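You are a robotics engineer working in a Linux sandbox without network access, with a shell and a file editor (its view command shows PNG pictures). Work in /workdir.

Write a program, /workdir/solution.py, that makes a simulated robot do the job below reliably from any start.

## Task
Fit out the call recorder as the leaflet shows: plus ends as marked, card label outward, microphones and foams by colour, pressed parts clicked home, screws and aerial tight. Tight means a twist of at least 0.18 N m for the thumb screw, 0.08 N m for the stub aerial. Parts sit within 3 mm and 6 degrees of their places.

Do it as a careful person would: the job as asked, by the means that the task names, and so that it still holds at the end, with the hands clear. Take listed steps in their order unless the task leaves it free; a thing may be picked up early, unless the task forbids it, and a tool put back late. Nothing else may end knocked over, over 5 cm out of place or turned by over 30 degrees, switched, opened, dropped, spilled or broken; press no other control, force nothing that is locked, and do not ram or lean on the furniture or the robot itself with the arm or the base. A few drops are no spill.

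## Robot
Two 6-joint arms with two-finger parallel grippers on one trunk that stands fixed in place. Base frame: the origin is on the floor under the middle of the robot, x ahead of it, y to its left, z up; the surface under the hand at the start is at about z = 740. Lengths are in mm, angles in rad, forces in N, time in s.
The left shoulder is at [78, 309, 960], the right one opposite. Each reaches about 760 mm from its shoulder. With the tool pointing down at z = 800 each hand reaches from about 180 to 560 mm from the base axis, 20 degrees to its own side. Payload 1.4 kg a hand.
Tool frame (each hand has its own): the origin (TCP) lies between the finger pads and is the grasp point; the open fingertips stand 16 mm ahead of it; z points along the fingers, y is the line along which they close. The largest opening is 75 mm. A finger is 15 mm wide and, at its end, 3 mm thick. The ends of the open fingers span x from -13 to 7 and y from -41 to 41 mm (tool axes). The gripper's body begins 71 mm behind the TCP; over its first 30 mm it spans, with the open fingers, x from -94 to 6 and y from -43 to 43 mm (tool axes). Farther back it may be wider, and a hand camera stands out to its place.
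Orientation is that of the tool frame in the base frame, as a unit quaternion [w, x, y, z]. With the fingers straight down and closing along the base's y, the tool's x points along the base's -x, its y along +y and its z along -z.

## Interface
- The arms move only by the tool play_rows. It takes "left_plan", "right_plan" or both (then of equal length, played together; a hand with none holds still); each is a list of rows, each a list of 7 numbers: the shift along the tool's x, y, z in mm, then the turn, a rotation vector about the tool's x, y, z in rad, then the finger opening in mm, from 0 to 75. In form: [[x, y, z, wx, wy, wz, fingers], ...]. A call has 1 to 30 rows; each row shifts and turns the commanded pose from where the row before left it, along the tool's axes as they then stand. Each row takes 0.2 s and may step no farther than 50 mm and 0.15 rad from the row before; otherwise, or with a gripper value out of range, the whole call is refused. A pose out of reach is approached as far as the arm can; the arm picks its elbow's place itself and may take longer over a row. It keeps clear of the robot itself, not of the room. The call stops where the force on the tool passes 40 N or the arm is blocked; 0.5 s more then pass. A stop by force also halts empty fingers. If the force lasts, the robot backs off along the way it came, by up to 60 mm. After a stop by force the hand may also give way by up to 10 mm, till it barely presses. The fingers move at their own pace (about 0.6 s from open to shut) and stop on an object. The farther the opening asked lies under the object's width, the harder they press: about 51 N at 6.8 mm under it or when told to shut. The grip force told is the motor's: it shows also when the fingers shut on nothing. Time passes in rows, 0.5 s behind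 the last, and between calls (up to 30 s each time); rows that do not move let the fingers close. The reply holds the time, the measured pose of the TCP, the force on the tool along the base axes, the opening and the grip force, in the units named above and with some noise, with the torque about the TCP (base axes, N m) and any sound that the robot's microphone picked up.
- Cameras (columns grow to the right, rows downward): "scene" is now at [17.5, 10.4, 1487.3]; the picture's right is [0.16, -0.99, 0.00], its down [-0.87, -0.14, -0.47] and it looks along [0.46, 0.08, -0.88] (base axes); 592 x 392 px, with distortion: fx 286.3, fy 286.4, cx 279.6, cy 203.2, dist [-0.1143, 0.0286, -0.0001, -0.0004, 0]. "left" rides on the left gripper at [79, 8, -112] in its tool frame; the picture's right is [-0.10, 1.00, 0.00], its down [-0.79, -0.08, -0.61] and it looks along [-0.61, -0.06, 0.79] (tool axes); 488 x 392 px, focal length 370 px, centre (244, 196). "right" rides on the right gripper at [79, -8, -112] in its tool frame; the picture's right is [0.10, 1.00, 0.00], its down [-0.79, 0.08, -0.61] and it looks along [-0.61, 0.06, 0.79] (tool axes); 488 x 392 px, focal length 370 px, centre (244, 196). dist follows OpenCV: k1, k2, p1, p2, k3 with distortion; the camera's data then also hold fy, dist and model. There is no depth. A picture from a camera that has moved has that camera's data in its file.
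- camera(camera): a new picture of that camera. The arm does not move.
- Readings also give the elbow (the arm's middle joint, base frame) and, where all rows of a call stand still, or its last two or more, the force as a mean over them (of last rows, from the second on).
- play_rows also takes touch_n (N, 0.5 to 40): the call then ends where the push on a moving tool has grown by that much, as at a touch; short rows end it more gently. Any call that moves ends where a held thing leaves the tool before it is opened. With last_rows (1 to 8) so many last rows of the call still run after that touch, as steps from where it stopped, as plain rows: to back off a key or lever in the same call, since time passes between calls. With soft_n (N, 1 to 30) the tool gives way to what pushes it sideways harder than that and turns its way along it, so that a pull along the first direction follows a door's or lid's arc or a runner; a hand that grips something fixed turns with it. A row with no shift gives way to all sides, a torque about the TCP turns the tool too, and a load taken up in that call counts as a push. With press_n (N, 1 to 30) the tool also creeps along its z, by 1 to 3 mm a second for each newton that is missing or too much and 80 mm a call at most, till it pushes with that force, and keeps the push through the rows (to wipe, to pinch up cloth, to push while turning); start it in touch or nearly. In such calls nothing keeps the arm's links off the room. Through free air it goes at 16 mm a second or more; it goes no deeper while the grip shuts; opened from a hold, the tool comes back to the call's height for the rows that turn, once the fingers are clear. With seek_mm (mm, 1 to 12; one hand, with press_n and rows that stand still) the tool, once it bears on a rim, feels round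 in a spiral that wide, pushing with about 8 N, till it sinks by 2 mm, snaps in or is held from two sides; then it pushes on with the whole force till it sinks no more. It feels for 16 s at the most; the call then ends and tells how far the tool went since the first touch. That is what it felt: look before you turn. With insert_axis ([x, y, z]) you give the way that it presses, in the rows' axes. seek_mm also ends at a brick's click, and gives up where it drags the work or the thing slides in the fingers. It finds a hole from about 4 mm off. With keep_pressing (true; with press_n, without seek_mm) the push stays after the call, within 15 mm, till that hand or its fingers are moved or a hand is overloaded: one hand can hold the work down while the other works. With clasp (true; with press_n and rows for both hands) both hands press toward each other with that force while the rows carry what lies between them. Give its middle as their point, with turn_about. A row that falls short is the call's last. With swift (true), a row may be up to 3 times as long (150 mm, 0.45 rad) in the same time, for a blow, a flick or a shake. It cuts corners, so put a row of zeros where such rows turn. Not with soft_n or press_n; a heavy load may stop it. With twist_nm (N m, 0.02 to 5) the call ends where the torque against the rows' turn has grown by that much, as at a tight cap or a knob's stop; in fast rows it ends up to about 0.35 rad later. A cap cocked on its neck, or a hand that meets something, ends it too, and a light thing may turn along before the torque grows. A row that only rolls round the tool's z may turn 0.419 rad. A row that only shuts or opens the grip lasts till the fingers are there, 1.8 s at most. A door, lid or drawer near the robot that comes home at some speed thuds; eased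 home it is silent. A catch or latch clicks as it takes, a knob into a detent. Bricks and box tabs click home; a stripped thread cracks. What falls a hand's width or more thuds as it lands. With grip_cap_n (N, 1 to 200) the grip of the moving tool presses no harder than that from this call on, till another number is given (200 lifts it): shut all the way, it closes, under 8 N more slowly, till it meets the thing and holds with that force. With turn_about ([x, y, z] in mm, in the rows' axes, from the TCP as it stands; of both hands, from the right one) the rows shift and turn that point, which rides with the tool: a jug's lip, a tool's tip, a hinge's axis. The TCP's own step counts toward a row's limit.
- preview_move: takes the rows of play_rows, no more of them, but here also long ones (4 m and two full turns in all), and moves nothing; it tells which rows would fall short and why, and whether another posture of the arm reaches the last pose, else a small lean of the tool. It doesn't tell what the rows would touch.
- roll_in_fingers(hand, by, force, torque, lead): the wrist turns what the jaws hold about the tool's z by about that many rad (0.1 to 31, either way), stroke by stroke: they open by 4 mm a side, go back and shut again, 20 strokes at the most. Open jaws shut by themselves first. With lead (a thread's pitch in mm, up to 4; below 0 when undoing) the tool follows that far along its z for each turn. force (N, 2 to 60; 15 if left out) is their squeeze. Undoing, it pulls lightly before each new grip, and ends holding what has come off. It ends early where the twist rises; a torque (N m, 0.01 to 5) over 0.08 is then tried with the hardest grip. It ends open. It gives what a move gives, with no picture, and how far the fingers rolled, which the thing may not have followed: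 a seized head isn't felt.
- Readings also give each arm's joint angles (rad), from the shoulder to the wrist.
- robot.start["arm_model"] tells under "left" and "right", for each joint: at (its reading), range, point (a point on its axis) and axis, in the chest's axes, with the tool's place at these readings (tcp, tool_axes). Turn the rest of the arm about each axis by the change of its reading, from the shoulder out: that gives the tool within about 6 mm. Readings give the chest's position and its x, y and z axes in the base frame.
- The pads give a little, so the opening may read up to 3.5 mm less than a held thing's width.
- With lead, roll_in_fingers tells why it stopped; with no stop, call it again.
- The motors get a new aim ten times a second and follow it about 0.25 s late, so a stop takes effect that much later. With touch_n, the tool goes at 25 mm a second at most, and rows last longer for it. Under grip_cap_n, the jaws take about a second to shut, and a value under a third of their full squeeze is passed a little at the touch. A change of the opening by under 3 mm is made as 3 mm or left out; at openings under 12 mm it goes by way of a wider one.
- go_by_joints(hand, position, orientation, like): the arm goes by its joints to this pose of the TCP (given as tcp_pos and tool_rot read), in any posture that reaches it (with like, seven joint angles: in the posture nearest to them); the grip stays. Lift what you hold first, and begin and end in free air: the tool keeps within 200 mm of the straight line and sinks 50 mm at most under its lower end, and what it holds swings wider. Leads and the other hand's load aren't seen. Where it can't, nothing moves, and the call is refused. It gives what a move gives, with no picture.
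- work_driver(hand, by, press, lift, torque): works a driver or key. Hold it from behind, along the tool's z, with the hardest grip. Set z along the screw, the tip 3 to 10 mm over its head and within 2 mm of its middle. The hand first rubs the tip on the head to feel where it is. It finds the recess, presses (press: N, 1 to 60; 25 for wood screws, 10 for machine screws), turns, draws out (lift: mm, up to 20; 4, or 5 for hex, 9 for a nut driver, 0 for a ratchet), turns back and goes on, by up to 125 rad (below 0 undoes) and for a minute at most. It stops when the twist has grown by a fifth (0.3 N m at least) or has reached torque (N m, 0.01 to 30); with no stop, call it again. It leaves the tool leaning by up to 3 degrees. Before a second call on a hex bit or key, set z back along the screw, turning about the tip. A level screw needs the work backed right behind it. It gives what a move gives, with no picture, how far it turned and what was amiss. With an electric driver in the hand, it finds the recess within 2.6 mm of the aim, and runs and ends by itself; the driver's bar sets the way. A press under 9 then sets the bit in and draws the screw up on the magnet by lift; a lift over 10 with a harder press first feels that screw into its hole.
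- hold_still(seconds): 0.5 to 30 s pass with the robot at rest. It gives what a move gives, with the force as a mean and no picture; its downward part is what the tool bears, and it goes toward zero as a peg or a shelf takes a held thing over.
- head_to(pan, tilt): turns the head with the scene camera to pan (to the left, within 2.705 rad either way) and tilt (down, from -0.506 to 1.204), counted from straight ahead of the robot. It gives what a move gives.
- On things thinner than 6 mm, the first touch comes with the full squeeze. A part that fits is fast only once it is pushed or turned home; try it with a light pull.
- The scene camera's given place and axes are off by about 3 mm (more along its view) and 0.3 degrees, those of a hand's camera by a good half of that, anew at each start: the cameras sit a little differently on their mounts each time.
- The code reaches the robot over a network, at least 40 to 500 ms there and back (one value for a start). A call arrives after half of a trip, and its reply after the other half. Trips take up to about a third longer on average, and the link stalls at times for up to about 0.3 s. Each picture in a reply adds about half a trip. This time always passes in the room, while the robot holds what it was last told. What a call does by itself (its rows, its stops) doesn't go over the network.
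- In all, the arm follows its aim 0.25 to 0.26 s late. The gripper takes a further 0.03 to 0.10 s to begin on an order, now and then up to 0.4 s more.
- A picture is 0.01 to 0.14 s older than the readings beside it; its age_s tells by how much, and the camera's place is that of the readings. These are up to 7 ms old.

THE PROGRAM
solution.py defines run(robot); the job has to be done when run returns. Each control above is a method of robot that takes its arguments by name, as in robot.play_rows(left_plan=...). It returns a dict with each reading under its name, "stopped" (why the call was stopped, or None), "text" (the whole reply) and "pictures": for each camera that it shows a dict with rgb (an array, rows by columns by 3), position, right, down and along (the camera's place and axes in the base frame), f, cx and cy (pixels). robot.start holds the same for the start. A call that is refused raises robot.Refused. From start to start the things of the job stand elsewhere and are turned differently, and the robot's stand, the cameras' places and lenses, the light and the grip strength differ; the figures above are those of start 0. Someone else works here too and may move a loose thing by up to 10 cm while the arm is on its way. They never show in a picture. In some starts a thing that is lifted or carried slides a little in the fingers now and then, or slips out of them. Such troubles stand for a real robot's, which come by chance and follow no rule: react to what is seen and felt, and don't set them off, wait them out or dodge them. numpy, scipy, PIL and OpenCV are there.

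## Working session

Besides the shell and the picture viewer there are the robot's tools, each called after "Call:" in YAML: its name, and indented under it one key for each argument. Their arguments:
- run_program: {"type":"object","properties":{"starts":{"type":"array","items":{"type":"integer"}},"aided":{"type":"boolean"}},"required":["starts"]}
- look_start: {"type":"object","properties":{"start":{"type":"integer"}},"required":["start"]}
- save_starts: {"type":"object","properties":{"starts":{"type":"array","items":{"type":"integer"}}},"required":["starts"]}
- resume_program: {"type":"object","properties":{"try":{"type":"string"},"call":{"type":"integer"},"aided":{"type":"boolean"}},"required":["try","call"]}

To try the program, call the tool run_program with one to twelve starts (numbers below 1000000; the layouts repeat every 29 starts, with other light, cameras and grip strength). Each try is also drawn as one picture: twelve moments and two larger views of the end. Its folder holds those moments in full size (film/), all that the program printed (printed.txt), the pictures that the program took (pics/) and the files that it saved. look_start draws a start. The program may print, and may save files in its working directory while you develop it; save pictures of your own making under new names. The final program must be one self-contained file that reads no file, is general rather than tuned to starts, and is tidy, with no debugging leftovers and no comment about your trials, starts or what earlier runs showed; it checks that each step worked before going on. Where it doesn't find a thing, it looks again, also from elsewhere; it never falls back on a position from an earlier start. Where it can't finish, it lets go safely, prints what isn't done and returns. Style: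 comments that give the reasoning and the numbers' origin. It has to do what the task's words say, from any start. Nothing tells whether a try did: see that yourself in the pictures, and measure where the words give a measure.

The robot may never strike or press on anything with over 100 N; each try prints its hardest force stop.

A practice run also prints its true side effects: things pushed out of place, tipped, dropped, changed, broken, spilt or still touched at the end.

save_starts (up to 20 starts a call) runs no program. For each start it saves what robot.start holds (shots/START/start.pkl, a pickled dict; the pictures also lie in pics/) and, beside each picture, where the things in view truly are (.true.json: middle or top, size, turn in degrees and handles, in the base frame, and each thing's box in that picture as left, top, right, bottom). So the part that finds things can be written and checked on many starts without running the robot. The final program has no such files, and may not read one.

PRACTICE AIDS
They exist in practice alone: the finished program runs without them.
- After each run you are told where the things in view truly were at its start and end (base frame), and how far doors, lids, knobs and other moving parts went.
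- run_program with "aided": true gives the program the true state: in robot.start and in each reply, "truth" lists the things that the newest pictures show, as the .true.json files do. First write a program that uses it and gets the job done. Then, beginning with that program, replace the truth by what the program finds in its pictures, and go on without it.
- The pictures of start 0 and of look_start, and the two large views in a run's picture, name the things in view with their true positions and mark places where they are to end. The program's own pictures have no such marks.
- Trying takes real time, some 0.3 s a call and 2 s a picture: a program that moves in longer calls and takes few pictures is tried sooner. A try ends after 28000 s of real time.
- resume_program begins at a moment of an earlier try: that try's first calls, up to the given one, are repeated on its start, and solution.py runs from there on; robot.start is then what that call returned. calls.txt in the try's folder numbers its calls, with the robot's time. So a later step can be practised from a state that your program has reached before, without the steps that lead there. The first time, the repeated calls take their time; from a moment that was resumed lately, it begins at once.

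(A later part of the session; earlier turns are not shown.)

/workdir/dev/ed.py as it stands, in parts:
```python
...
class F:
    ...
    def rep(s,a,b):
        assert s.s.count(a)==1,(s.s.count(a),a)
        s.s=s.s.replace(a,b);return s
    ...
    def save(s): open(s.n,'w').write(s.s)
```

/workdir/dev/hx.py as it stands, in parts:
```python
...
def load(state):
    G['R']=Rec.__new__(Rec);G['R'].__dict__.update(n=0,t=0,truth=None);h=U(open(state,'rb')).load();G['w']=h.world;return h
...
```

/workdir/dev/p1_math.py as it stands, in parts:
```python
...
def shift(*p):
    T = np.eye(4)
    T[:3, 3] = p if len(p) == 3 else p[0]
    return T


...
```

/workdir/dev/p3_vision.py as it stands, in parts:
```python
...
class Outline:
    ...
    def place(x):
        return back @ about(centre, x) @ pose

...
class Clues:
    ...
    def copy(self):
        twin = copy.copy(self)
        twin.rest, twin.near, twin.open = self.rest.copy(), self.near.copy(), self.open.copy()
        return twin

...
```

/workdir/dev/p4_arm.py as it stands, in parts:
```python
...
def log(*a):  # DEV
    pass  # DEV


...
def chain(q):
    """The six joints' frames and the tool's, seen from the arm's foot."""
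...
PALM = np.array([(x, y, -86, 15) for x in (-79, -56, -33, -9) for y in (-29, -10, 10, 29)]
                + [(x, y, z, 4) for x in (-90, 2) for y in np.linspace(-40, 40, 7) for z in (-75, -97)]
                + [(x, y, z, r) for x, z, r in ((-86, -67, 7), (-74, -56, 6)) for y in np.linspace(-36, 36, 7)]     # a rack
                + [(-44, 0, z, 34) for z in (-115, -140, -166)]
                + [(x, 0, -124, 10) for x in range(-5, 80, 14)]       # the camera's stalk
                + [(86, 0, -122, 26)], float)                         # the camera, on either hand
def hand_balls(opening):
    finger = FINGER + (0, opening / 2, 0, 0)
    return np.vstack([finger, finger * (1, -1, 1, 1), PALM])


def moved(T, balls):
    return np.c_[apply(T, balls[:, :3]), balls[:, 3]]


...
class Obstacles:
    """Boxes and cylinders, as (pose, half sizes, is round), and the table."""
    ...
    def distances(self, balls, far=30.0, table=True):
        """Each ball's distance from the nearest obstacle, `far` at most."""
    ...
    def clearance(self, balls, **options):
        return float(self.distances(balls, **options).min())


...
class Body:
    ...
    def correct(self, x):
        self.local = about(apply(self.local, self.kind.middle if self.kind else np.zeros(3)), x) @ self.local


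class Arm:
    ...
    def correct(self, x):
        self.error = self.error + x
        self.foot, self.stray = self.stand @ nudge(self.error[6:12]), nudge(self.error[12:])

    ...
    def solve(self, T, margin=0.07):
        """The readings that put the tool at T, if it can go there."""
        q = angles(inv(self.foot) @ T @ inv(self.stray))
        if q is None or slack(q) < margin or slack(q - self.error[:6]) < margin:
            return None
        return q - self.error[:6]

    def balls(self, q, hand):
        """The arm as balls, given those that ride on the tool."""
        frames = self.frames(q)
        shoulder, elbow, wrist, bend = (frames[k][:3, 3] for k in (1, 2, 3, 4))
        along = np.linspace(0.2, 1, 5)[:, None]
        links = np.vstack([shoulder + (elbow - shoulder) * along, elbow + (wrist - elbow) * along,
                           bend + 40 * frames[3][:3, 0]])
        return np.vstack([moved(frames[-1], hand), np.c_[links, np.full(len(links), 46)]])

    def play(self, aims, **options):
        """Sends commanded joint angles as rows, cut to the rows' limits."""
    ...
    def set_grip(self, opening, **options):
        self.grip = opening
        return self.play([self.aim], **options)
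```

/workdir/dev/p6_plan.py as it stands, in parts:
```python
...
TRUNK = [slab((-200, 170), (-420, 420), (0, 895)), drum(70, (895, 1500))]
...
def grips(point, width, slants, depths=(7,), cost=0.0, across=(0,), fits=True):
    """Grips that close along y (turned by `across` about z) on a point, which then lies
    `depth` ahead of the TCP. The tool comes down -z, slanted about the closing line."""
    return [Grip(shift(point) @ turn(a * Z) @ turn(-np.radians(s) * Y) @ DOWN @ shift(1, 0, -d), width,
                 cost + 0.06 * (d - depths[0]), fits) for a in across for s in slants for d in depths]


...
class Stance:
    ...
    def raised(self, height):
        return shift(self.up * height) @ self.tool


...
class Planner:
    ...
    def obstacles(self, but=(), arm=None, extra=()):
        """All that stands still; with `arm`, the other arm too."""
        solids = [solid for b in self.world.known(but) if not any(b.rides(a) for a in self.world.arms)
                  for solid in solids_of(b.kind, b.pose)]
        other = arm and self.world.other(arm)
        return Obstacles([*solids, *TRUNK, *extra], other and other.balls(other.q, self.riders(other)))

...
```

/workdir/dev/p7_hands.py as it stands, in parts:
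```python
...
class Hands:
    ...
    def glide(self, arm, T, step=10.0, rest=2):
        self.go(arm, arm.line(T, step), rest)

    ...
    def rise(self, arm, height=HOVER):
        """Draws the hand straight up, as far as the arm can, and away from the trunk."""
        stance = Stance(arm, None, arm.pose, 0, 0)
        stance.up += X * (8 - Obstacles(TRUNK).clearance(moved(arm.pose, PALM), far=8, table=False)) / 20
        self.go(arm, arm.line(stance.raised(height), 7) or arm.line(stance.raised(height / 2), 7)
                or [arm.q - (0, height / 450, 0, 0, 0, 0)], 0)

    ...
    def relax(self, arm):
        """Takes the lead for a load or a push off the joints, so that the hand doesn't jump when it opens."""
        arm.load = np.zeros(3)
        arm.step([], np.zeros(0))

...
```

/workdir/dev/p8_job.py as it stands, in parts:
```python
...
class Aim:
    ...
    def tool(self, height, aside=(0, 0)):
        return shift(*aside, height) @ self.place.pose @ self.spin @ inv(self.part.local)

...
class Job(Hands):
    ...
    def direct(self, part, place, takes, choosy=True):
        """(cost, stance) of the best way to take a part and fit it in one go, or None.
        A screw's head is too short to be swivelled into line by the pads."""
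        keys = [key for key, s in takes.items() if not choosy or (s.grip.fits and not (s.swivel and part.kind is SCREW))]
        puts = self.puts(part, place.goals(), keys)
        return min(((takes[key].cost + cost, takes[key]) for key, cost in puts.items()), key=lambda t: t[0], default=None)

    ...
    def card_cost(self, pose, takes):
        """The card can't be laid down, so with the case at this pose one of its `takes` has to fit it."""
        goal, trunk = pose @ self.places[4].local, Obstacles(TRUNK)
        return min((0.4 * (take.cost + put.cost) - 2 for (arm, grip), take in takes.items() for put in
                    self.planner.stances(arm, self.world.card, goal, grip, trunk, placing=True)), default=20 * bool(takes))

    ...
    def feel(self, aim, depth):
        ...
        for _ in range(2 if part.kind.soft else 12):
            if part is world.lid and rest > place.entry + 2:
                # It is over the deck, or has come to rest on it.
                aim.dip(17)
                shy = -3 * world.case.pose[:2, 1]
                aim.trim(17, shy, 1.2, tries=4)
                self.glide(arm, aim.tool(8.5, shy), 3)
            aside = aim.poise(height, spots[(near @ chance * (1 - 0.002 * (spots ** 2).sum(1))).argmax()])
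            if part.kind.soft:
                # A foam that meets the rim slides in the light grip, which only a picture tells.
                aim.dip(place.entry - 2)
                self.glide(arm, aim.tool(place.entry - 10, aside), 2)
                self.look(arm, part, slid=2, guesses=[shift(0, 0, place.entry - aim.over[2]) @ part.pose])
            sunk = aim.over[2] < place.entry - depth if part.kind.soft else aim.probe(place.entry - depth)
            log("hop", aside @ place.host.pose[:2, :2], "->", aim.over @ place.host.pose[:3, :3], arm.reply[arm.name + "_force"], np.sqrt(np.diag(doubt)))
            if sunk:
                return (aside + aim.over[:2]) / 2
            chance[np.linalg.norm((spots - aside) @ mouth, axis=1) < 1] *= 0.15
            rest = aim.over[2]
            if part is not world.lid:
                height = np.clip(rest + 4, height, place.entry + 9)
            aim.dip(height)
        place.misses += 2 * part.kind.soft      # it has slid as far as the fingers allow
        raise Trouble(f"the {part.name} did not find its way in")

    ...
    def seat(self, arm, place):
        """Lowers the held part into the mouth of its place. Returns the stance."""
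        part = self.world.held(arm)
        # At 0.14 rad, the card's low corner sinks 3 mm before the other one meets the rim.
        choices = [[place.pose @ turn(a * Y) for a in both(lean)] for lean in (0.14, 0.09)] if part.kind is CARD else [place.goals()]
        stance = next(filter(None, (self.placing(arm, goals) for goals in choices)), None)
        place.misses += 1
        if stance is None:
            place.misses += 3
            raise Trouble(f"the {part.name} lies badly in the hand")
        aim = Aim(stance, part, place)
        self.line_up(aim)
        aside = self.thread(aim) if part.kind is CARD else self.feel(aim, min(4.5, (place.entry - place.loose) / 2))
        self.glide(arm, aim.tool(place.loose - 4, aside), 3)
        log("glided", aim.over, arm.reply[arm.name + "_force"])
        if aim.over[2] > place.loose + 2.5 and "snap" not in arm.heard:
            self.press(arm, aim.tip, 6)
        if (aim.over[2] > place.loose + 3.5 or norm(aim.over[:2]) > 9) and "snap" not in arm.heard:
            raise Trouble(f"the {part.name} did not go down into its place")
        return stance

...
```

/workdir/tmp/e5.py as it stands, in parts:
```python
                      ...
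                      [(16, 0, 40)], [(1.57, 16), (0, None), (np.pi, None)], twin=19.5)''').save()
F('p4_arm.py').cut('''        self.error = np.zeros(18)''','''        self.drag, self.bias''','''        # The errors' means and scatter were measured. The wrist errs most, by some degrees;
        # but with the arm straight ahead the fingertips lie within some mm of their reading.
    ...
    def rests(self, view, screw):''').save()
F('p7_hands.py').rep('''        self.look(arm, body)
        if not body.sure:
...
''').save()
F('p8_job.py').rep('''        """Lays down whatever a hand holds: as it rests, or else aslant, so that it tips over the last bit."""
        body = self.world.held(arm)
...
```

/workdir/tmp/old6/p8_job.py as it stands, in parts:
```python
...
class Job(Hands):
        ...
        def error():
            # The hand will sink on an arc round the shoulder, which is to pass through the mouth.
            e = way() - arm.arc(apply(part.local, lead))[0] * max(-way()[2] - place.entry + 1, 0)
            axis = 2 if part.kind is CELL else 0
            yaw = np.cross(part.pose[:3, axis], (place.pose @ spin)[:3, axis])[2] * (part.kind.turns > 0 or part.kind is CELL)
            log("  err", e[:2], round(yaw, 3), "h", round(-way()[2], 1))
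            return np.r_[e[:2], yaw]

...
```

```bash
cd /workdir && cat dev/p6_plan.py
```

```text
from p5_world import *

# ---------------------------------------------------------------- planning
# The trunk's platform and the head's mast, as the head's camera shows them.
TRUNK = [slab((-200, 170), (-420, 420), (0, 895)), drum(70, (895, 1500))]
HOVER = 45.0        # a hand comes and goes straight down and up over this height
FINGERTIP = np.array([1.0, 0, 16])


class Grip:
    """The tool's pose on a thing, the thing's width there, and what speaks against it."""

    def __init__(self, pose, width, cost=0.0, fits=True):
        self.pose, self.width, self.cost = pose, width, cost
        self.fits = fits        # whether the thing can be fitted in this grip, or only moved
        # A thing that points at the hand's camera hides its own tip.
        self.cost += 6 * max(abs(unit(MOUNT["left"][:3, 3] * (1, 0, 1)) @ inv(pose)[:3, 2]) - 0.85, 0)


def grips(point, width, slants, depths=(7,), cost=0.0, across=(0,), fits=True):
    """Grips that close along y (turned by `across` about z) on a point, which then lies
    `depth` ahead of the TCP. The tool comes down -z, slanted about the closing line."""
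    return [Grip(shift(point) @ turn(a * Z) @ turn(-np.radians(s) * Y) @ DOWN @ shift(1, 0, -d), width,
                 cost + 0.06 * (d - depths[0]), fits) for a in across for s in slants for d in depths]


def by_ends(length):
    """Grips from end to end, for a thing that lies along a wall."""
    return [Grip(shift(0, 0, length / 2) @ turn(s * HALF * X) @ DOWN @ shift(1, 0, -depth), length, 1.0 + depth / 12, False)
            for s in (-1, 1) for depth in (9, 11.5)]


def both(*degrees):
    return sorted({s * d for d in degrees for s in (-1, 1)})


STEEP, ANY = both(0, 15, 30, 40), both(0, 15, 30, 45, 55, 65, 75, 90, 110, 130)
FLIPS = (0, np.pi)
GRIPS = {
    CELL: grips((0, 0, 24), 25.4, both(90, 75, 105, 60, 120, 50, 130), (9, 12))
    + grips((0, 0, 38), 25.4, both(0, 25, 40), fits=False) + grips((0, 0, 10), 25.4, both(180, 155, 140), fits=False)
    + by_ends(49),
    CARD: grips((0, 0, 25), 2, STEEP, (10,), across=FLIPS),
    DRIER: grips((0, 0, 22), 18.7, STEEP, (9,)) + grips((0, 0, 18), 18.7, both(45, 50), (11,))
    + grips((0, 0, 15), 18.7, both(65, 90, 115, 135), (11,), fits=False) + by_ends(30),
    SCREW: grips((0, 0, 39), 25.5, ANY, (8, 12)),
    AERIAL: grips((0, 0, 12), 20.8, ANY, (9, 12)) + by_ends(68),
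    LID: grips((0, 0, 33), 14, both(0, 15), (10,), across=FLIPS)
    + [g for x in (-26, 0, 26) for g in grips((x, 0, 34), 14, both(30, 40, 47, 53), (10,), abs(x) / 30, FLIPS, False)]
    + grips((0, 0, 33), 70, STEEP, (10,), 1.5, (HALF, -HALF), False),
    CASE: [g for x in (-35, 35) for g in grips((x, 58.5, 28), 45, STEEP, (8,), across=FLIPS)]
    + [g for x in (-60, -20, 20, 60) for g in grips((x, -79.6, 20), 2.8, STEEP, (8,), 1.5, FLIPS)]
    + [g for x in (-113.6, 113.6) for y in (-55, 12) for g in grips((x, y, 20), 2.8, STEEP, (8,), 2.0, (HALF, -HALF))]}
for colour in SOCKETS:
    GRIPS[MICROPHONES[colour]] = grips((0, 0, 22), 20.2, ANY, (9, 12)) + grips((0, 0, 48), 15.6, ANY, (9, 12), 0.3) + by_ends(65)
    GRIPS[FOAMS[colour]] = grips((0, 0, 27), 31.8, ANY, (6,)) + grips((0, 0, 15), 31.8, both(155, 140, 130), (6,), fits=False)


class Stance:
    """One way for an arm to be at a thing in a grip."""

    def __init__(self, arm, grip, tool, swivel, cost):
        self.arm, self.grip, self.tool, self.swivel, self.cost = arm, grip, tool, swivel, cost
        self.opening = 75
        # It comes and goes upward, as far as the fingers' plane allows.
        self.up = unit(Z - tool[:3, 1] * tool[2, 1])

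    def raised(self, height):
        return shift(self.up * height) @ self.tool


def solids_of(kind, pose):
    return [(pose @ local, half, is_round) for local, half, is_round in kind.solids]


def level(pose):
    """A round thing's pose, spun so that its y axis is level."""
    return pose if abs(pose[2, 2]) > 0.95 else frame(Z, pose[:3, 2], pose[:3, 3])


class Planner:
    """Chooses grips and ways that the arms can manage without touching anything."""

    def __init__(self, world):
        self.world = world
        self.failed = []        # (body, tool's pose); a new try prefers another way

    def obstacles(self, but=(), arm=None, extra=()):
        """All that stands still; with `arm`, the other arm too."""
        solids = [solid for b in self.world.known(but) if not any(b.rides(a) for a in self.world.arms)
                  for solid in solids_of(b.kind, b.pose)]
        other = arm and self.world.other(arm)
        return Obstacles([*solids, *TRUNK, *extra], other and other.balls(other.q, self.riders(other)))

    def riders(self, arm):
        """The balls of a hand and of what it holds."""
        return np.vstack([hand_balls(max(arm.width, arm.grip))]
                         + [moved(b.local, b.kind.balls) for b in self.world.things if b.parent is arm])

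    def stances(self, arm, body, pose, grip, obstacles, placing=False, swivels=(0,), strict=True):
        """The ways to hold a body at `pose` in this grip, best first. A lying thing swivels
        into line as the fingers close on it. Plans are made with `strict` margins, so
        that they can still be carried out when things turn out to lie a little differently."""
        kind, out = body.kind, []
        margin, least, skew = (0.09, 1.2, 0.5) if strict else (0.04, -1.0, 0.65)
        count = kind.turns or (24 if strict else 48)
        pose = pose if kind.turns else level(pose)
        own = Obstacles(solids_of(kind, pose))
        pivot = apply(pose @ grip.pose, (-1, 0, 9))
        for swivel in swivels:
            there = about(pivot, np.r_[0, 0, 0, 0, 0, swivel]) @ pose
            if swivel and obstacles.clearance(moved(there, kind.balls) + (0, 0, 6, 0), table=False) < least - 0.7:
                continue
            for k in range(count):
                tool = there @ turn(2 * np.pi * k / count * Z) @ grip.pose
                if tool[2, 2] > -0.35 or abs(tool[2, 1]) > skew:
                    continue
                stance = Stance(arm, grip, tool, swivel, grip.cost + 3 * abs(swivel) + 3 * abs(tool[2, 1]))
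                low, high = arm.solve(tool, margin), arm.solve(stance.raised(HOVER), margin)
                if low is None or high is None or (strict and own.clearance(moved(tool, PALM), table=False) < 4):
                    continue
                costs = []
                for spare in 30 * abs(swivel) + np.array([20, 13, 7]):
                    opening = min(grip.width + spare, 75)
                    room = self.room(arm, stance, low, opening, obstacles)
                    if room > least:
                        costs.append((4 / max(room, 1) + max(1 - room, 0) + 8 / (opening - grip.width), opening))
                    if room > 5:
                        break
                if costs:
                    cost, stance.opening = min(costs)
                    stance.cost += cost + 0.12 / min(slack(low), slack(high), 0.5) + (2.5 if placing else 1) * (1 + tool[2, 2])
                    stance.cost += sum(max(3 - 6 * norm(gap(T, tool) * (0.005, 0.005, 0.005, 1, 1, 1)), 0)
                                       for b, T in self.failed if b is body)
                    out.append(stance)
        return sorted(out, key=lambda s: s.cost)

    def room(self, arm, stance, q, opening, obstacles):
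        """The least gap round a hand on its way to a stance, 8 mm at most. The
        body and the links, whose shapes are rougher, need 4 mm more."""
        hand = hand_balls(opening)
        hand[-len(PALM):, 3] += 4
        room = min(obstacles.clearance(moved(stance.tool, hand), far=8), 8)
        if room > -1:
            balls = [moved(stance.raised(h), hand) for h in (8, 20, HOVER)] + [arm.balls(q, hand[:0])]
            room = min(room, obstacles.clearance(np.vstack(balls), far=8))
        return room

    def takes(self, body, but=(), strict=True):
        """For each arm and grip, the best stance to take a body from where it lies."""
        pose, obstacles, best = body.pose, self.obstacles([body, *but]), {}
        lying = not body.kind.turns and abs(pose[2, 2]) < 0.5
        for swivels in ((0,), (-0.25, 0.25), (-0.5, 0.5))[:3 if lying else 1]:
            for arm in self.world.arms:
                for grip in GRIPS[body.kind]:
                    if (arm, grip) not in best:
                        for stance in self.stances(arm, body, pose, grip, obstacles, swivels=swivels, strict=strict)[:1]:
                            best[arm, grip] = stance
        return best

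    def ways_out(self, body, obstacles):
        """Clear shifts on the table that bring a body nearer or give it more room, best first."""
        balls = moved(body.pose, body.kind.balls)

        def room(way):
            return obstacles.clearance(balls + np.r_[way, 0], far=20, table=False)

        def plight(way):
            far = min(norm((body.centre + way - arm.foot[:3, 3])[:2]) for arm in self.world.arms)
            return max(far - 610, 0) - (0.2 if body.kind.big else 2) * room(way) + 0.05 * norm(way)

        least, ways = min(room(np.zeros(3)) - 0.5, 6), []
        for heading in circle(1, 0):
            for way in heading * np.arange(8, 90, 8)[:, None]:
                if room(way) < least or self.world.inside(body.centre + way) < 60:
                    break
                ways.append(way)
        ways.sort(key=plight)
        return [w for k, w in enumerate(ways) if all(unit(w) @ unit(v) < 0.99 for v in ways[:k])][:5]

    def rake(self, body):
        """A stance of the shut fingertips behind a body or, where they can't get
        there, on top of it; and the way to draw them. None if there is none."""
        obstacles, own, hand = self.obstacles([body]), Obstacles(solids_of(body.kind, body.pose)), hand_balls(0)
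        heights = np.arange(apply(body.pose, body.kind.mesh.points)[:, 2].max() + 8, TABLE + 3, -2.0)
        behind, options = np.arange(-body.kind.size, min(body.kind.size, 40) + 40, 5.0), []
        for rank, way in enumerate(self.ways_out(body, obstacles)):
            tips = (body.centre * (1, 1, 0) - behind[:, None] * unit(way))[:, None] + heights[:, None] * Z
            for arm, tilt, spin in itertools.product(self.world.arms, (0, 0.4, 0.7, 0.9, 1.05, 1.2), both(0, HALF, 1.9)):
                radial = turn(np.arctan2(*(body.centre - arm.foot[:3, 3])[1::-1]) * Z)
                R = radial @ turn(-tilt * Y) @ turn(spin * Z) @ DOWN @ shift(-FINGERTIP)
                if arm.solve(shift(tips[0, -1]) @ R) is None:
                    continue
                # How far down the hand gets at each point, and how deep it then hooks behind something.
                balls = np.pad(tips, ((0, 0), (0, 0), (0, 1)))[:, :, None] + moved(R, hand)
                free = (own.distances(balls.reshape(-1, 4), far=2).reshape(balls.shape[:3]) > 0).all(-1)
                lowest = np.maximum(np.cumprod(free, 1).sum(1) - 1, 0)
                on = own.distances((balls[np.arange(len(behind)), lowest] - (0, 0, 3, 0)).reshape(-1, 4), far=2, table=False)
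                rest, on = heights[lowest], (on.reshape(len(behind), -1)[:, :len(FINGER) * 2] < 0).any(1)
                for k in range(3, len(behind)):
                    hook = rest[max(k - 8, 0):k].max() - rest[k]
                    if hook > 3 or (on[k - 3:k + 1].all() and rest[k - 3:k].min() >= rest[k]):
                        cost = 0.6 * rank - np.clip(hook, 0, 12) / 4 + 1.5 * tilt + 0.015 * behind[k] * (1 if hook > 3 else 0.3)
                        options.append((cost, arm, shift(tips[k, lowest[k]]) @ R, way + unit(way) * 12))
        for cost, arm, tool, way in sorted(options, key=lambda o: o[0]):
            stance = Stance(arm, None, tool, 0, cost)
            stance.up = Z
            poses = [shift(way * t + Z * h) @ tool for t in (0, 0.3, 0.6, 1) for h in (0, 20, HOVER)]
            if all(q is not None and obstacles.clearance(arm.balls(q, hand), far=4, table=False) > 2
                   and obstacles.clearance(moved(T, PALM), far=8) > 6 for T in poses for q in [arm.solve(T, 0.08)]):
                return stance, way
        return None

    def route(self, arm, goal, room):
        """Joint angles to `goal` that keep `room` mm from everything; None if there is no way."""
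        start, obstacles, hand = arm.q, self.obstacles(arm=arm), self.riders(arm)

        def gap_at(q):
            return obstacles.clearance(arm.balls(q, hand), far=room + 1)

        def lifted(q, height, draw):
            T = arm.frames(q)[-1]
            inward = unit((arm.foot[:3, 3] - T[:3, 3]) * (1, 1, 0))
            up = arm.solve(shift(Z * height + inward * draw) @ T, 0.03) if height else q
            return np.clip(q - (0, height / 450, 0, 0, 0, 0), LOW + 0.05, HIGH - 0.05) if up is None else up

        # Near its ends the way may be as tight as the ends are.
        ends = [(q, min(gap_at(q) - 1.5, room)) for q in (start, goal)]
        low, high = [(0, 0, 0), (50, 0, 0), (0, 50, 0), (50, 50, 0)], [(110, 110, 0), (110, 110, 70), (190, 190, 70)]
        load = self.world.held(arm)
        # A large thing sags in the grip, so it is carried over all the others if it can be.
        for a, b, draw in high + low if load and load.kind.big else low + high:
            corners = [start, lifted(start, a, draw), lifted(goal, b, draw), goal]
            path = []
            for p, q in zip(corners, corners[1:]):
                n = int(np.ceil(np.abs((q - p) * (1.3, 1.3, 1.3, 1, 1, 0.5)).max() / 0.05))
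                path += [p + (q - p) * (k + 1) / n for k in range(n)]
            if all(gap_at(q) >= min(least + 60 * norm(q - end) for end, least in ends + [(q, room)]) for q in path):
                return path[::-2][::-1] or [goal]
        return None
```

```bash
cd /workdir && ls runs/033_start80/state | head -20; sed -n 70,103p runs/033_start80/calls.txt | cut -c1-220; grep -l "meet the robot's body\|near the robot's body" runs/*/log.txt; cat > tmp/t9.py <<'E'
import sys; sys.path.insert(0,'/workdir/dev')
from hx import *
for n in (70,76,82,100,105):
    h=load(f'/workdir/runs/033_start80/state/{n:04d}.pkl');w=h.world
    p=[p for p in h.places if p.name=='red microphone'][0];part=p.parts[0]
    takes=h.planner.takes(part);plan=h.direct(part,p,takes)
    s=plan[1];arm=s.arm
    print(n,arm.name,round(plan[0],1),s.tool[:3,2],s.tool[:3,0],'err',arm.error[:12]*np.r_[[57.3]*6,1,1,1,57.3,57.3,57.3])
    for hh in (0,20,45):
        q=arm.solve(s.raised(hh),0.03)
        B=arm.balls(q,hand_balls(75));d=Obstacles(TRUNK).distances(B,far=100,table=False)
        e=arm.error.copy();arm.correct(-e);B2=arm.balls(q,hand_balls(75));arm.correct(e)
        d2=Obstacles(TRUNK).distances(B2,far=100,table=False)
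        print('  ',hh,q,'true',d.min().round(1),B[d.argmin()],'told',d2.min().round(1),B2[d2.argmin()])
E
python tmp/t9.py
```

```text
0039.pkl
0070.pkl
0076.pkl
0082.pkl
0100.pkl
0105.pkl
0131.pkl
0156.pkl
0183.pkl
0190.pkl
0208.pkl
0227.pkl
0249.pkl
0271.pkl
0290.pkl
0314.pkl
0333.pkl
0355.pkl
0374.pkl
0398.pkl
70 156.7 s hold_still
71 160.6 s go_by_joints
72 167.2 s play_rows
73 168.1 s go_by_joints
74 169.3 s hold_still
75 170.6 s hold_still
76 172.7 s play_rows
77 176.1 s go_by_joints
78 177.0 s play_rows
79 178.0 s go_by_joints
80 179.2 s hold_still
81 180.5 s hold_still
82 182.6 s play_rows
83 185.9 s go_by_joints
84 188.5 s play_rows
85 188.7 s camera
86 190.1 s hold_still
87 190.3 s camera
88 191.7 s hold_still
89 193.6 s play_rows
90 193.9 s camera
91 195.2 s hold_still
92 197.3 s play_rows
93 198.7 s play_rows
94 200.2 s play_rows
95 201.1 s play_rows
96 202.1 s go_by_joints
97 203.3 s hold_still
98 204.6 s hold_still
99 205.7 s play_rows
100 207.9 s play_rows
101 211.2 s go_by_joints
102 212.5 s play_rows
103 213.8 s hold_still
runs/020_start30/log.txt
runs/021_start38/log.txt
runs/029_start82/log.txt
runs/033_start80/log.txt
70 right 5.9 [ 0.35 -0.35 -0.87] [ 0.61 -0.62  0.49] err [ 0.69  1.35  0.4   7.36 -1.67  2.1  31.21  0.89  0.2   0.01 -0.78  0.04]
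   0 [ 1.24  0.95 -0.07 -0.78 -0.42  0.99] true 12.5 [186.48  74.41 799.3    4.  ] told -7.5 [166.54 100.01 802.09   4.  ]
   20 [ 1.24  0.91 -0.07 -0.73 -0.42  1.  ] true 12.5 [186.48  74.41 819.3    4.  ] told -7.3 [166.65  99.49 822.14   4.  ]
   45 [ 1.24  0.85 -0.08 -0.67 -0.42  1.  ] true 12.5 [186.48  74.41 844.3    4.  ] told -7.2 [166.79  98.83 847.19   4.  ]
76 right 8.9 [ 0.35 -0.35 -0.87] [ 0.61 -0.62  0.49] err [ 0.69  1.35  0.4   7.36 -1.67  2.1  31.21  0.89  0.2   0.01 -0.78  0.04]
   0 [ 1.25  0.95 -0.07 -0.78 -0.41  0.99] true 12.5 [186.48  74.41 799.3    4.  ] told -9.9 [164.12 100.18 803.06   4.  ]
   20 [ 1.25  0.9  -0.07 -0.73 -0.41  1.  ] true 12.5 [186.48  74.41 819.3    4.  ] told -9.8 [164.24  99.67 823.1    4.  ]
   45 [ 1.25  0.85 -0.08 -0.66 -0.41  1.  ] true 12.5 [186.48  74.41 844.3    4.  ] told -9.6 [164.38  99.01 848.16   4.  ]
82 right 11.6 [ 0.45 -0.45 -0.77] [ 0.54 -0.55  0.64] err [ 0.69  1.35  0.4   7.36 -1.67  2.1  31.21  0.89  0.2   0.01 -0.78  0.04]
   0 [ 1.24  1.03 -0.11 -0.71 -0.56  0.95] true 18.2 [234.19 130.62 846.53  46.  ] told -4.9 [199.1  104.74 866.28  34.  ]
   20 [ 1.24  0.98 -0.11 -0.67 -0.56  0.95] true 18.2 [234.22 130.62 866.55  46.  ] told -4.8 [199.21 104.23 886.33  34.  ]
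   45 [ 1.24  0.92 -0.11 -0.61 -0.56  0.95] true 18.2 [234.25 130.62 891.57  46.  ] told -3.1 [211.98 140.74 903.62  46.  ]
100 right 13.6 [ 0.34 -0.35 -0.87] [ 0.61 -0.62  0.49] err [ 0.74  1.16  0.53  7.51 -1.94  1.98 31.83  1.39 -1.59  0.15 -0.95  0.05]
   0 [ 1.25  0.95 -0.06 -0.78 -0.4   1.  ] true 12.9 [186.86  73.71 800.     4.  ] told -10.9 [163.15  98.79 804.06   4.  ]
   20 [ 1.25  0.9  -0.07 -0.73 -0.4   1.  ] true 12.9 [186.86  73.71 820.     4.  ] told -10.7 [163.34  98.36 824.12   4.  ]
   45 [ 1.25  0.84 -0.08 -0.67 -0.4   1.  ] true 12.9 [186.86  73.71 845.     4.  ] told -10.4 [163.57  97.81 849.2    4.  ]
105 right 16.6 [ 0.34 -0.35 -0.87] [ 0.61 -0.62  0.49] err [ 0.74  1.16  0.53  7.51 -1.94  1.98 31.83  1.39 -1.59  0.15 -0.95  0.05]
   0 [ 1.25  0.95 -0.06 -0.78 -0.4   1.  ] true 12.9 [186.86  73.71 800.     4.  ] told -10.7 [163.26  98.86 803.93   4.  ]
   20 [ 1.25  0.9  -0.06 -0.73 -0.4   1.  ] true 12.9 [186.86  73.71 820.     4.  ] told -10.5 [163.45  98.43 823.99   4.  ]
   45 [ 1.25  0.84 -0.08 -0.67 -0.4   1.  ] true 12.9 [186.86  73.71 845.     4.  ] told -10.3 [163.69  97.88 849.07   4.  ]
```

```bash
cd /workdir && cat dev/ed.py && cat > tmp/e1.py <<'E'
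import sys; sys.path.insert(0,'/workdir/dev')
from ed import F
F('p8_job.py').rep('''        self.glide(arm, aim.tool(place.loose - 4, aside), 3)
        log("glided"''','''        if part.kind.soft:
            # A gripped foam would pinch the microphone's head. Let go, it slides down the last 12 mm by itself.
            self.relax(arm)
            arm.set_grip(part.kind.width + 3)
            arm.play([arm.aim] * 2)
            part.local = inv(arm.pose) @ shift(0, 0, place.loose) @ place.pose
            return stance
        self.glide(arm, aim.tool(place.loose - 4, aside), 3)
        log("glided"''').rep('part.kind.width + 3','self.grips[arm].width + 3').save()
F('p4_arm.py').rep('''    def balls(self, q, hand):
        """The arm as balls, given those that ride on the tool."""
        frames = self.frames(q)
''','''    def balls(self, q, hand, told=False):
        """The arm as balls, given those that ride on the tool: where it truly is, or where the readings tell."""
        frames = [self.stand @ F for F in chain(q)] if told else self.frames(q)
''').save()
F('p6_plan.py').rep('''        self.failed = []        # (body, tool's pose); a new try prefers another way
''','''        self.failed = []        # (body, tool's pose); a new try prefers another way
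        self.trunk = Obstacles(TRUNK)

    def leeway(self, arm, q, hand, far):
        """The robot keeps off its trunk by its own readings, which may lie 25 mm nearer to it than the hand does."""
        return self.trunk.clearance(arm.balls(q, hand, told=True), far=far, table=False)
''').rep('''            room = min(room, obstacles.clearance(np.vstack(balls), far=8))
''','''            room = min(room, obstacles.clearance(np.vstack(balls), far=8), self.leeway(arm, q, hand, 8))
''').rep('''            return obstacles.clearance(arm.balls(q, hand), far=room + 1)
''','''            return min(obstacles.clearance(arm.balls(q, hand), far=room + 1), self.leeway(arm, q, hand, room) + 1)
''').save()
F('p7_hands.py').rep("Obstacles(TRUNK).clearance(moved(arm.pose, PALM), far=8, table=False)","self.planner.leeway(arm, arm.q, PALM, 8)").save()
F('p8_job.py').rep('''        goal, trunk = pose @ self.places[4].local, Obstacles(TRUNK)
''','''        goal, trunk = pose @ self.places[4].local, self.planner.trunk
''').save()
E
python tmp/e1.py; grep -n "TRUNK" dev/p*.py; cat dev/dry.py | head -50; cat dev/build.py; cat dev/head.txt
```

```text
"""dev: tiny edit helper"""
class F:
    def __init__(s,name): s.n='/workdir/dev/'+name;s.s=open(s.n).read()
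    def rep(s,a,b):
        assert s.s.count(a)==1,(s.s.count(a),a)
        s.s=s.s.replace(a,b);return s
    def cut(s,a,b,new):
        i=s.s.index(a);j=s.s.index(b,i);s.s=s.s[:i]+new+s.s[j:];return s
    def save(s): open(s.n,'w').write(s.s)
dev/p6_plan.py:5:TRUNK = [slab((-200, 170), (-420, 420), (0, 895)), drum(70, (895, 1500))]
dev/p6_plan.py:87:        self.trunk = Obstacles(TRUNK)
dev/p6_plan.py:98:        return Obstacles([*solids, *TRUNK, *extra], other and other.balls(other.q, self.riders(other)))
"""dev: runs the planner through a whole job with things teleported"""
import sys; sys.path.insert(0,'/workdir/dev')
from tw import *
import p8_job
from p8_job import *
p8_job.truth_line=lambda b:None
TR=pickle.load(open('/workdir/tmp/truth9.pkl','rb'))
class Dry(Job):
    def __init__(s,n,poses):
        Arm.resync=lambda a:None
        r=Fake(pickle.load(open(f'/workdir/shots/{n%29}/start.pkl','rb')));r.Refused=KeyboardInterrupt
        super().__init__(r);w=s.world;s.line=f'{n}:'
        w.table=np.array([[195,-600],[968,600.]])
        for b in w.things:
            if b.name in poses: b.put(poses[b.name],np.zeros(6));b.sure=True
        w.card.put(w.card.pose,np.zeros(6),w.board)
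        for a in w.arms: s.park(a)
    def survey(s): pass
    def locate(s): pass
    def recover(s): pass
    def travel(s,arm,goal,rest=2):
        if goal is None or not(s.planner.route(arm,goal,25.) or s.planner.route(arm,goal,10.) or s.planner.route(arm,goal,3.)): s.line+=' NOROUTE'
        if goal is not None: arm.q=goal
    def lift(s,body,st):
        a=st.arm;s.park(s.world.other(a));s.travel(a,a.solve(st.raised(HOVER)));a.q=a.solve(st.tool)
        body.put(a.pose@inv(st.grip.pose),np.zeros(6),a);s.grips[a]=st.grip;s.st=st
        s.line+=f' {a.name[0].upper()}:{body.name[0]+body.name[-1] if " " in body.name else body.name}{np.degrees(np.arccos(min(1,-st.tool[2,2]))):.0f}';a.q=a.solve(st.raised(HOVER))
    def put(s,arm,goals,parent=None):
        b=s.world.held(arm);st=s.placing(arm,goals)
        if st is None: s.line+=' BADPUT';raise Trouble('badput')
        s.travel(arm,arm.solve(st.raised(HOVER)));b.put(st.tool@b.local,np.zeros(6),parent);s.line+=f'>{np.degrees(np.arccos(min(1,-st.tool[2,2]))):.0f}';return st
    def set_down(s,arm,goal): s.put(arm,[goal]);s.line+='(T)'
    def fit(s,arm,place):
        b=s.world.held(arm)
        if b.kind is CARD: s.line+=' LEAN'+''.join('01'[s.placing(arm,[place.pose@turn(a*Y)]) is not None] for a in (-.14,.14,-.09,.09))
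        st=s.put(arm,place.goals(),place.host)
        if st.tool[2,2]<-.95 and not place.torque: place.felt=True
    def finish(s,part,place):
        if place.torque:
            run=max((s.sweep(a,part,part.pose,g) for a in s.world.arms for g in GRIPS[part.kind] if g.pose[2,2]<-.99),key=len);s.line+=f'(turn{len(run)})'
        elif not [x for x in s.planner.takes(part).values() if x.tool[2,2]<-.95 and x.grip.fits]: s.line+='(NOUP)'
        place.felt=True
    def drag(s,b):
        r=s.planner.rake(b);s.line+=f' DRAG:{b.name}{r and r[1][:2].round()}'
        if not r: raise Trouble('norake')
        b.put(shift(r[1]*.6)@b.pose,np.zeros(6))
    def persist(s,step,tries): return super().persist(step,min(tries,12))
if __name__=='__main__':
  for n in list(map(int,sys.argv[1:])) or TR:
    t=time.time();j=Dry(n,TR[n][1]);j.work();c=j.world.case.pose;print(j.line,'| case',c[:2,3].round(),round(np.degrees(yaw_of(c))),round(time.time()-t),'s',flush=True)
"""dev: joins the parts into one self-contained file"""
import re,sys,ast
out=[]
for n in ('p1_math','p2_models','p3_vision','p4_arm','p5_world','p6_plan','p7_hands','p8_job'):
    lines=[l for l in open(f'/workdir/dev/{n}.py').read().split('\n')
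           if not(re.match(r'from p\d_',l) or '# DEV' in l or re.match(r'\s*log\(',l))]
    out.append('\n'.join(lines).strip('\n'))
text=open('/workdir/dev/head.txt').read()+'\n\n\n'.join(out)+'\n\n\ndef run(robot):\n    Job(robot).work()\n'
text=re.sub(r'\n{4,}','\n\n\n',text);text=re.sub(r'\n\n\n(?=    )','\n\n',text)
ast.parse(text)
assert not re.search(r'\b(log|errs|truth_line|peek)\(',re.sub(r'np\.log\w*\(','',text))
open(sys.argv[1] if len(sys.argv)>1 else '/workdir/solution.py','w').write(text);print(len(text.split('\n')),'lines')
"""Fits out the call recorder: cells, card, drier, lid, thumb screws, aerial, microphones, foams.

The robot keeps one belief of where its hands and all things truly are, and mends it with each
picture by fitting models of the things to the picture's edges. Each step plans a grip from that
belief, is checked by click, twist or eye, and is tried anew from a fresh look if it has failed.
"""
```

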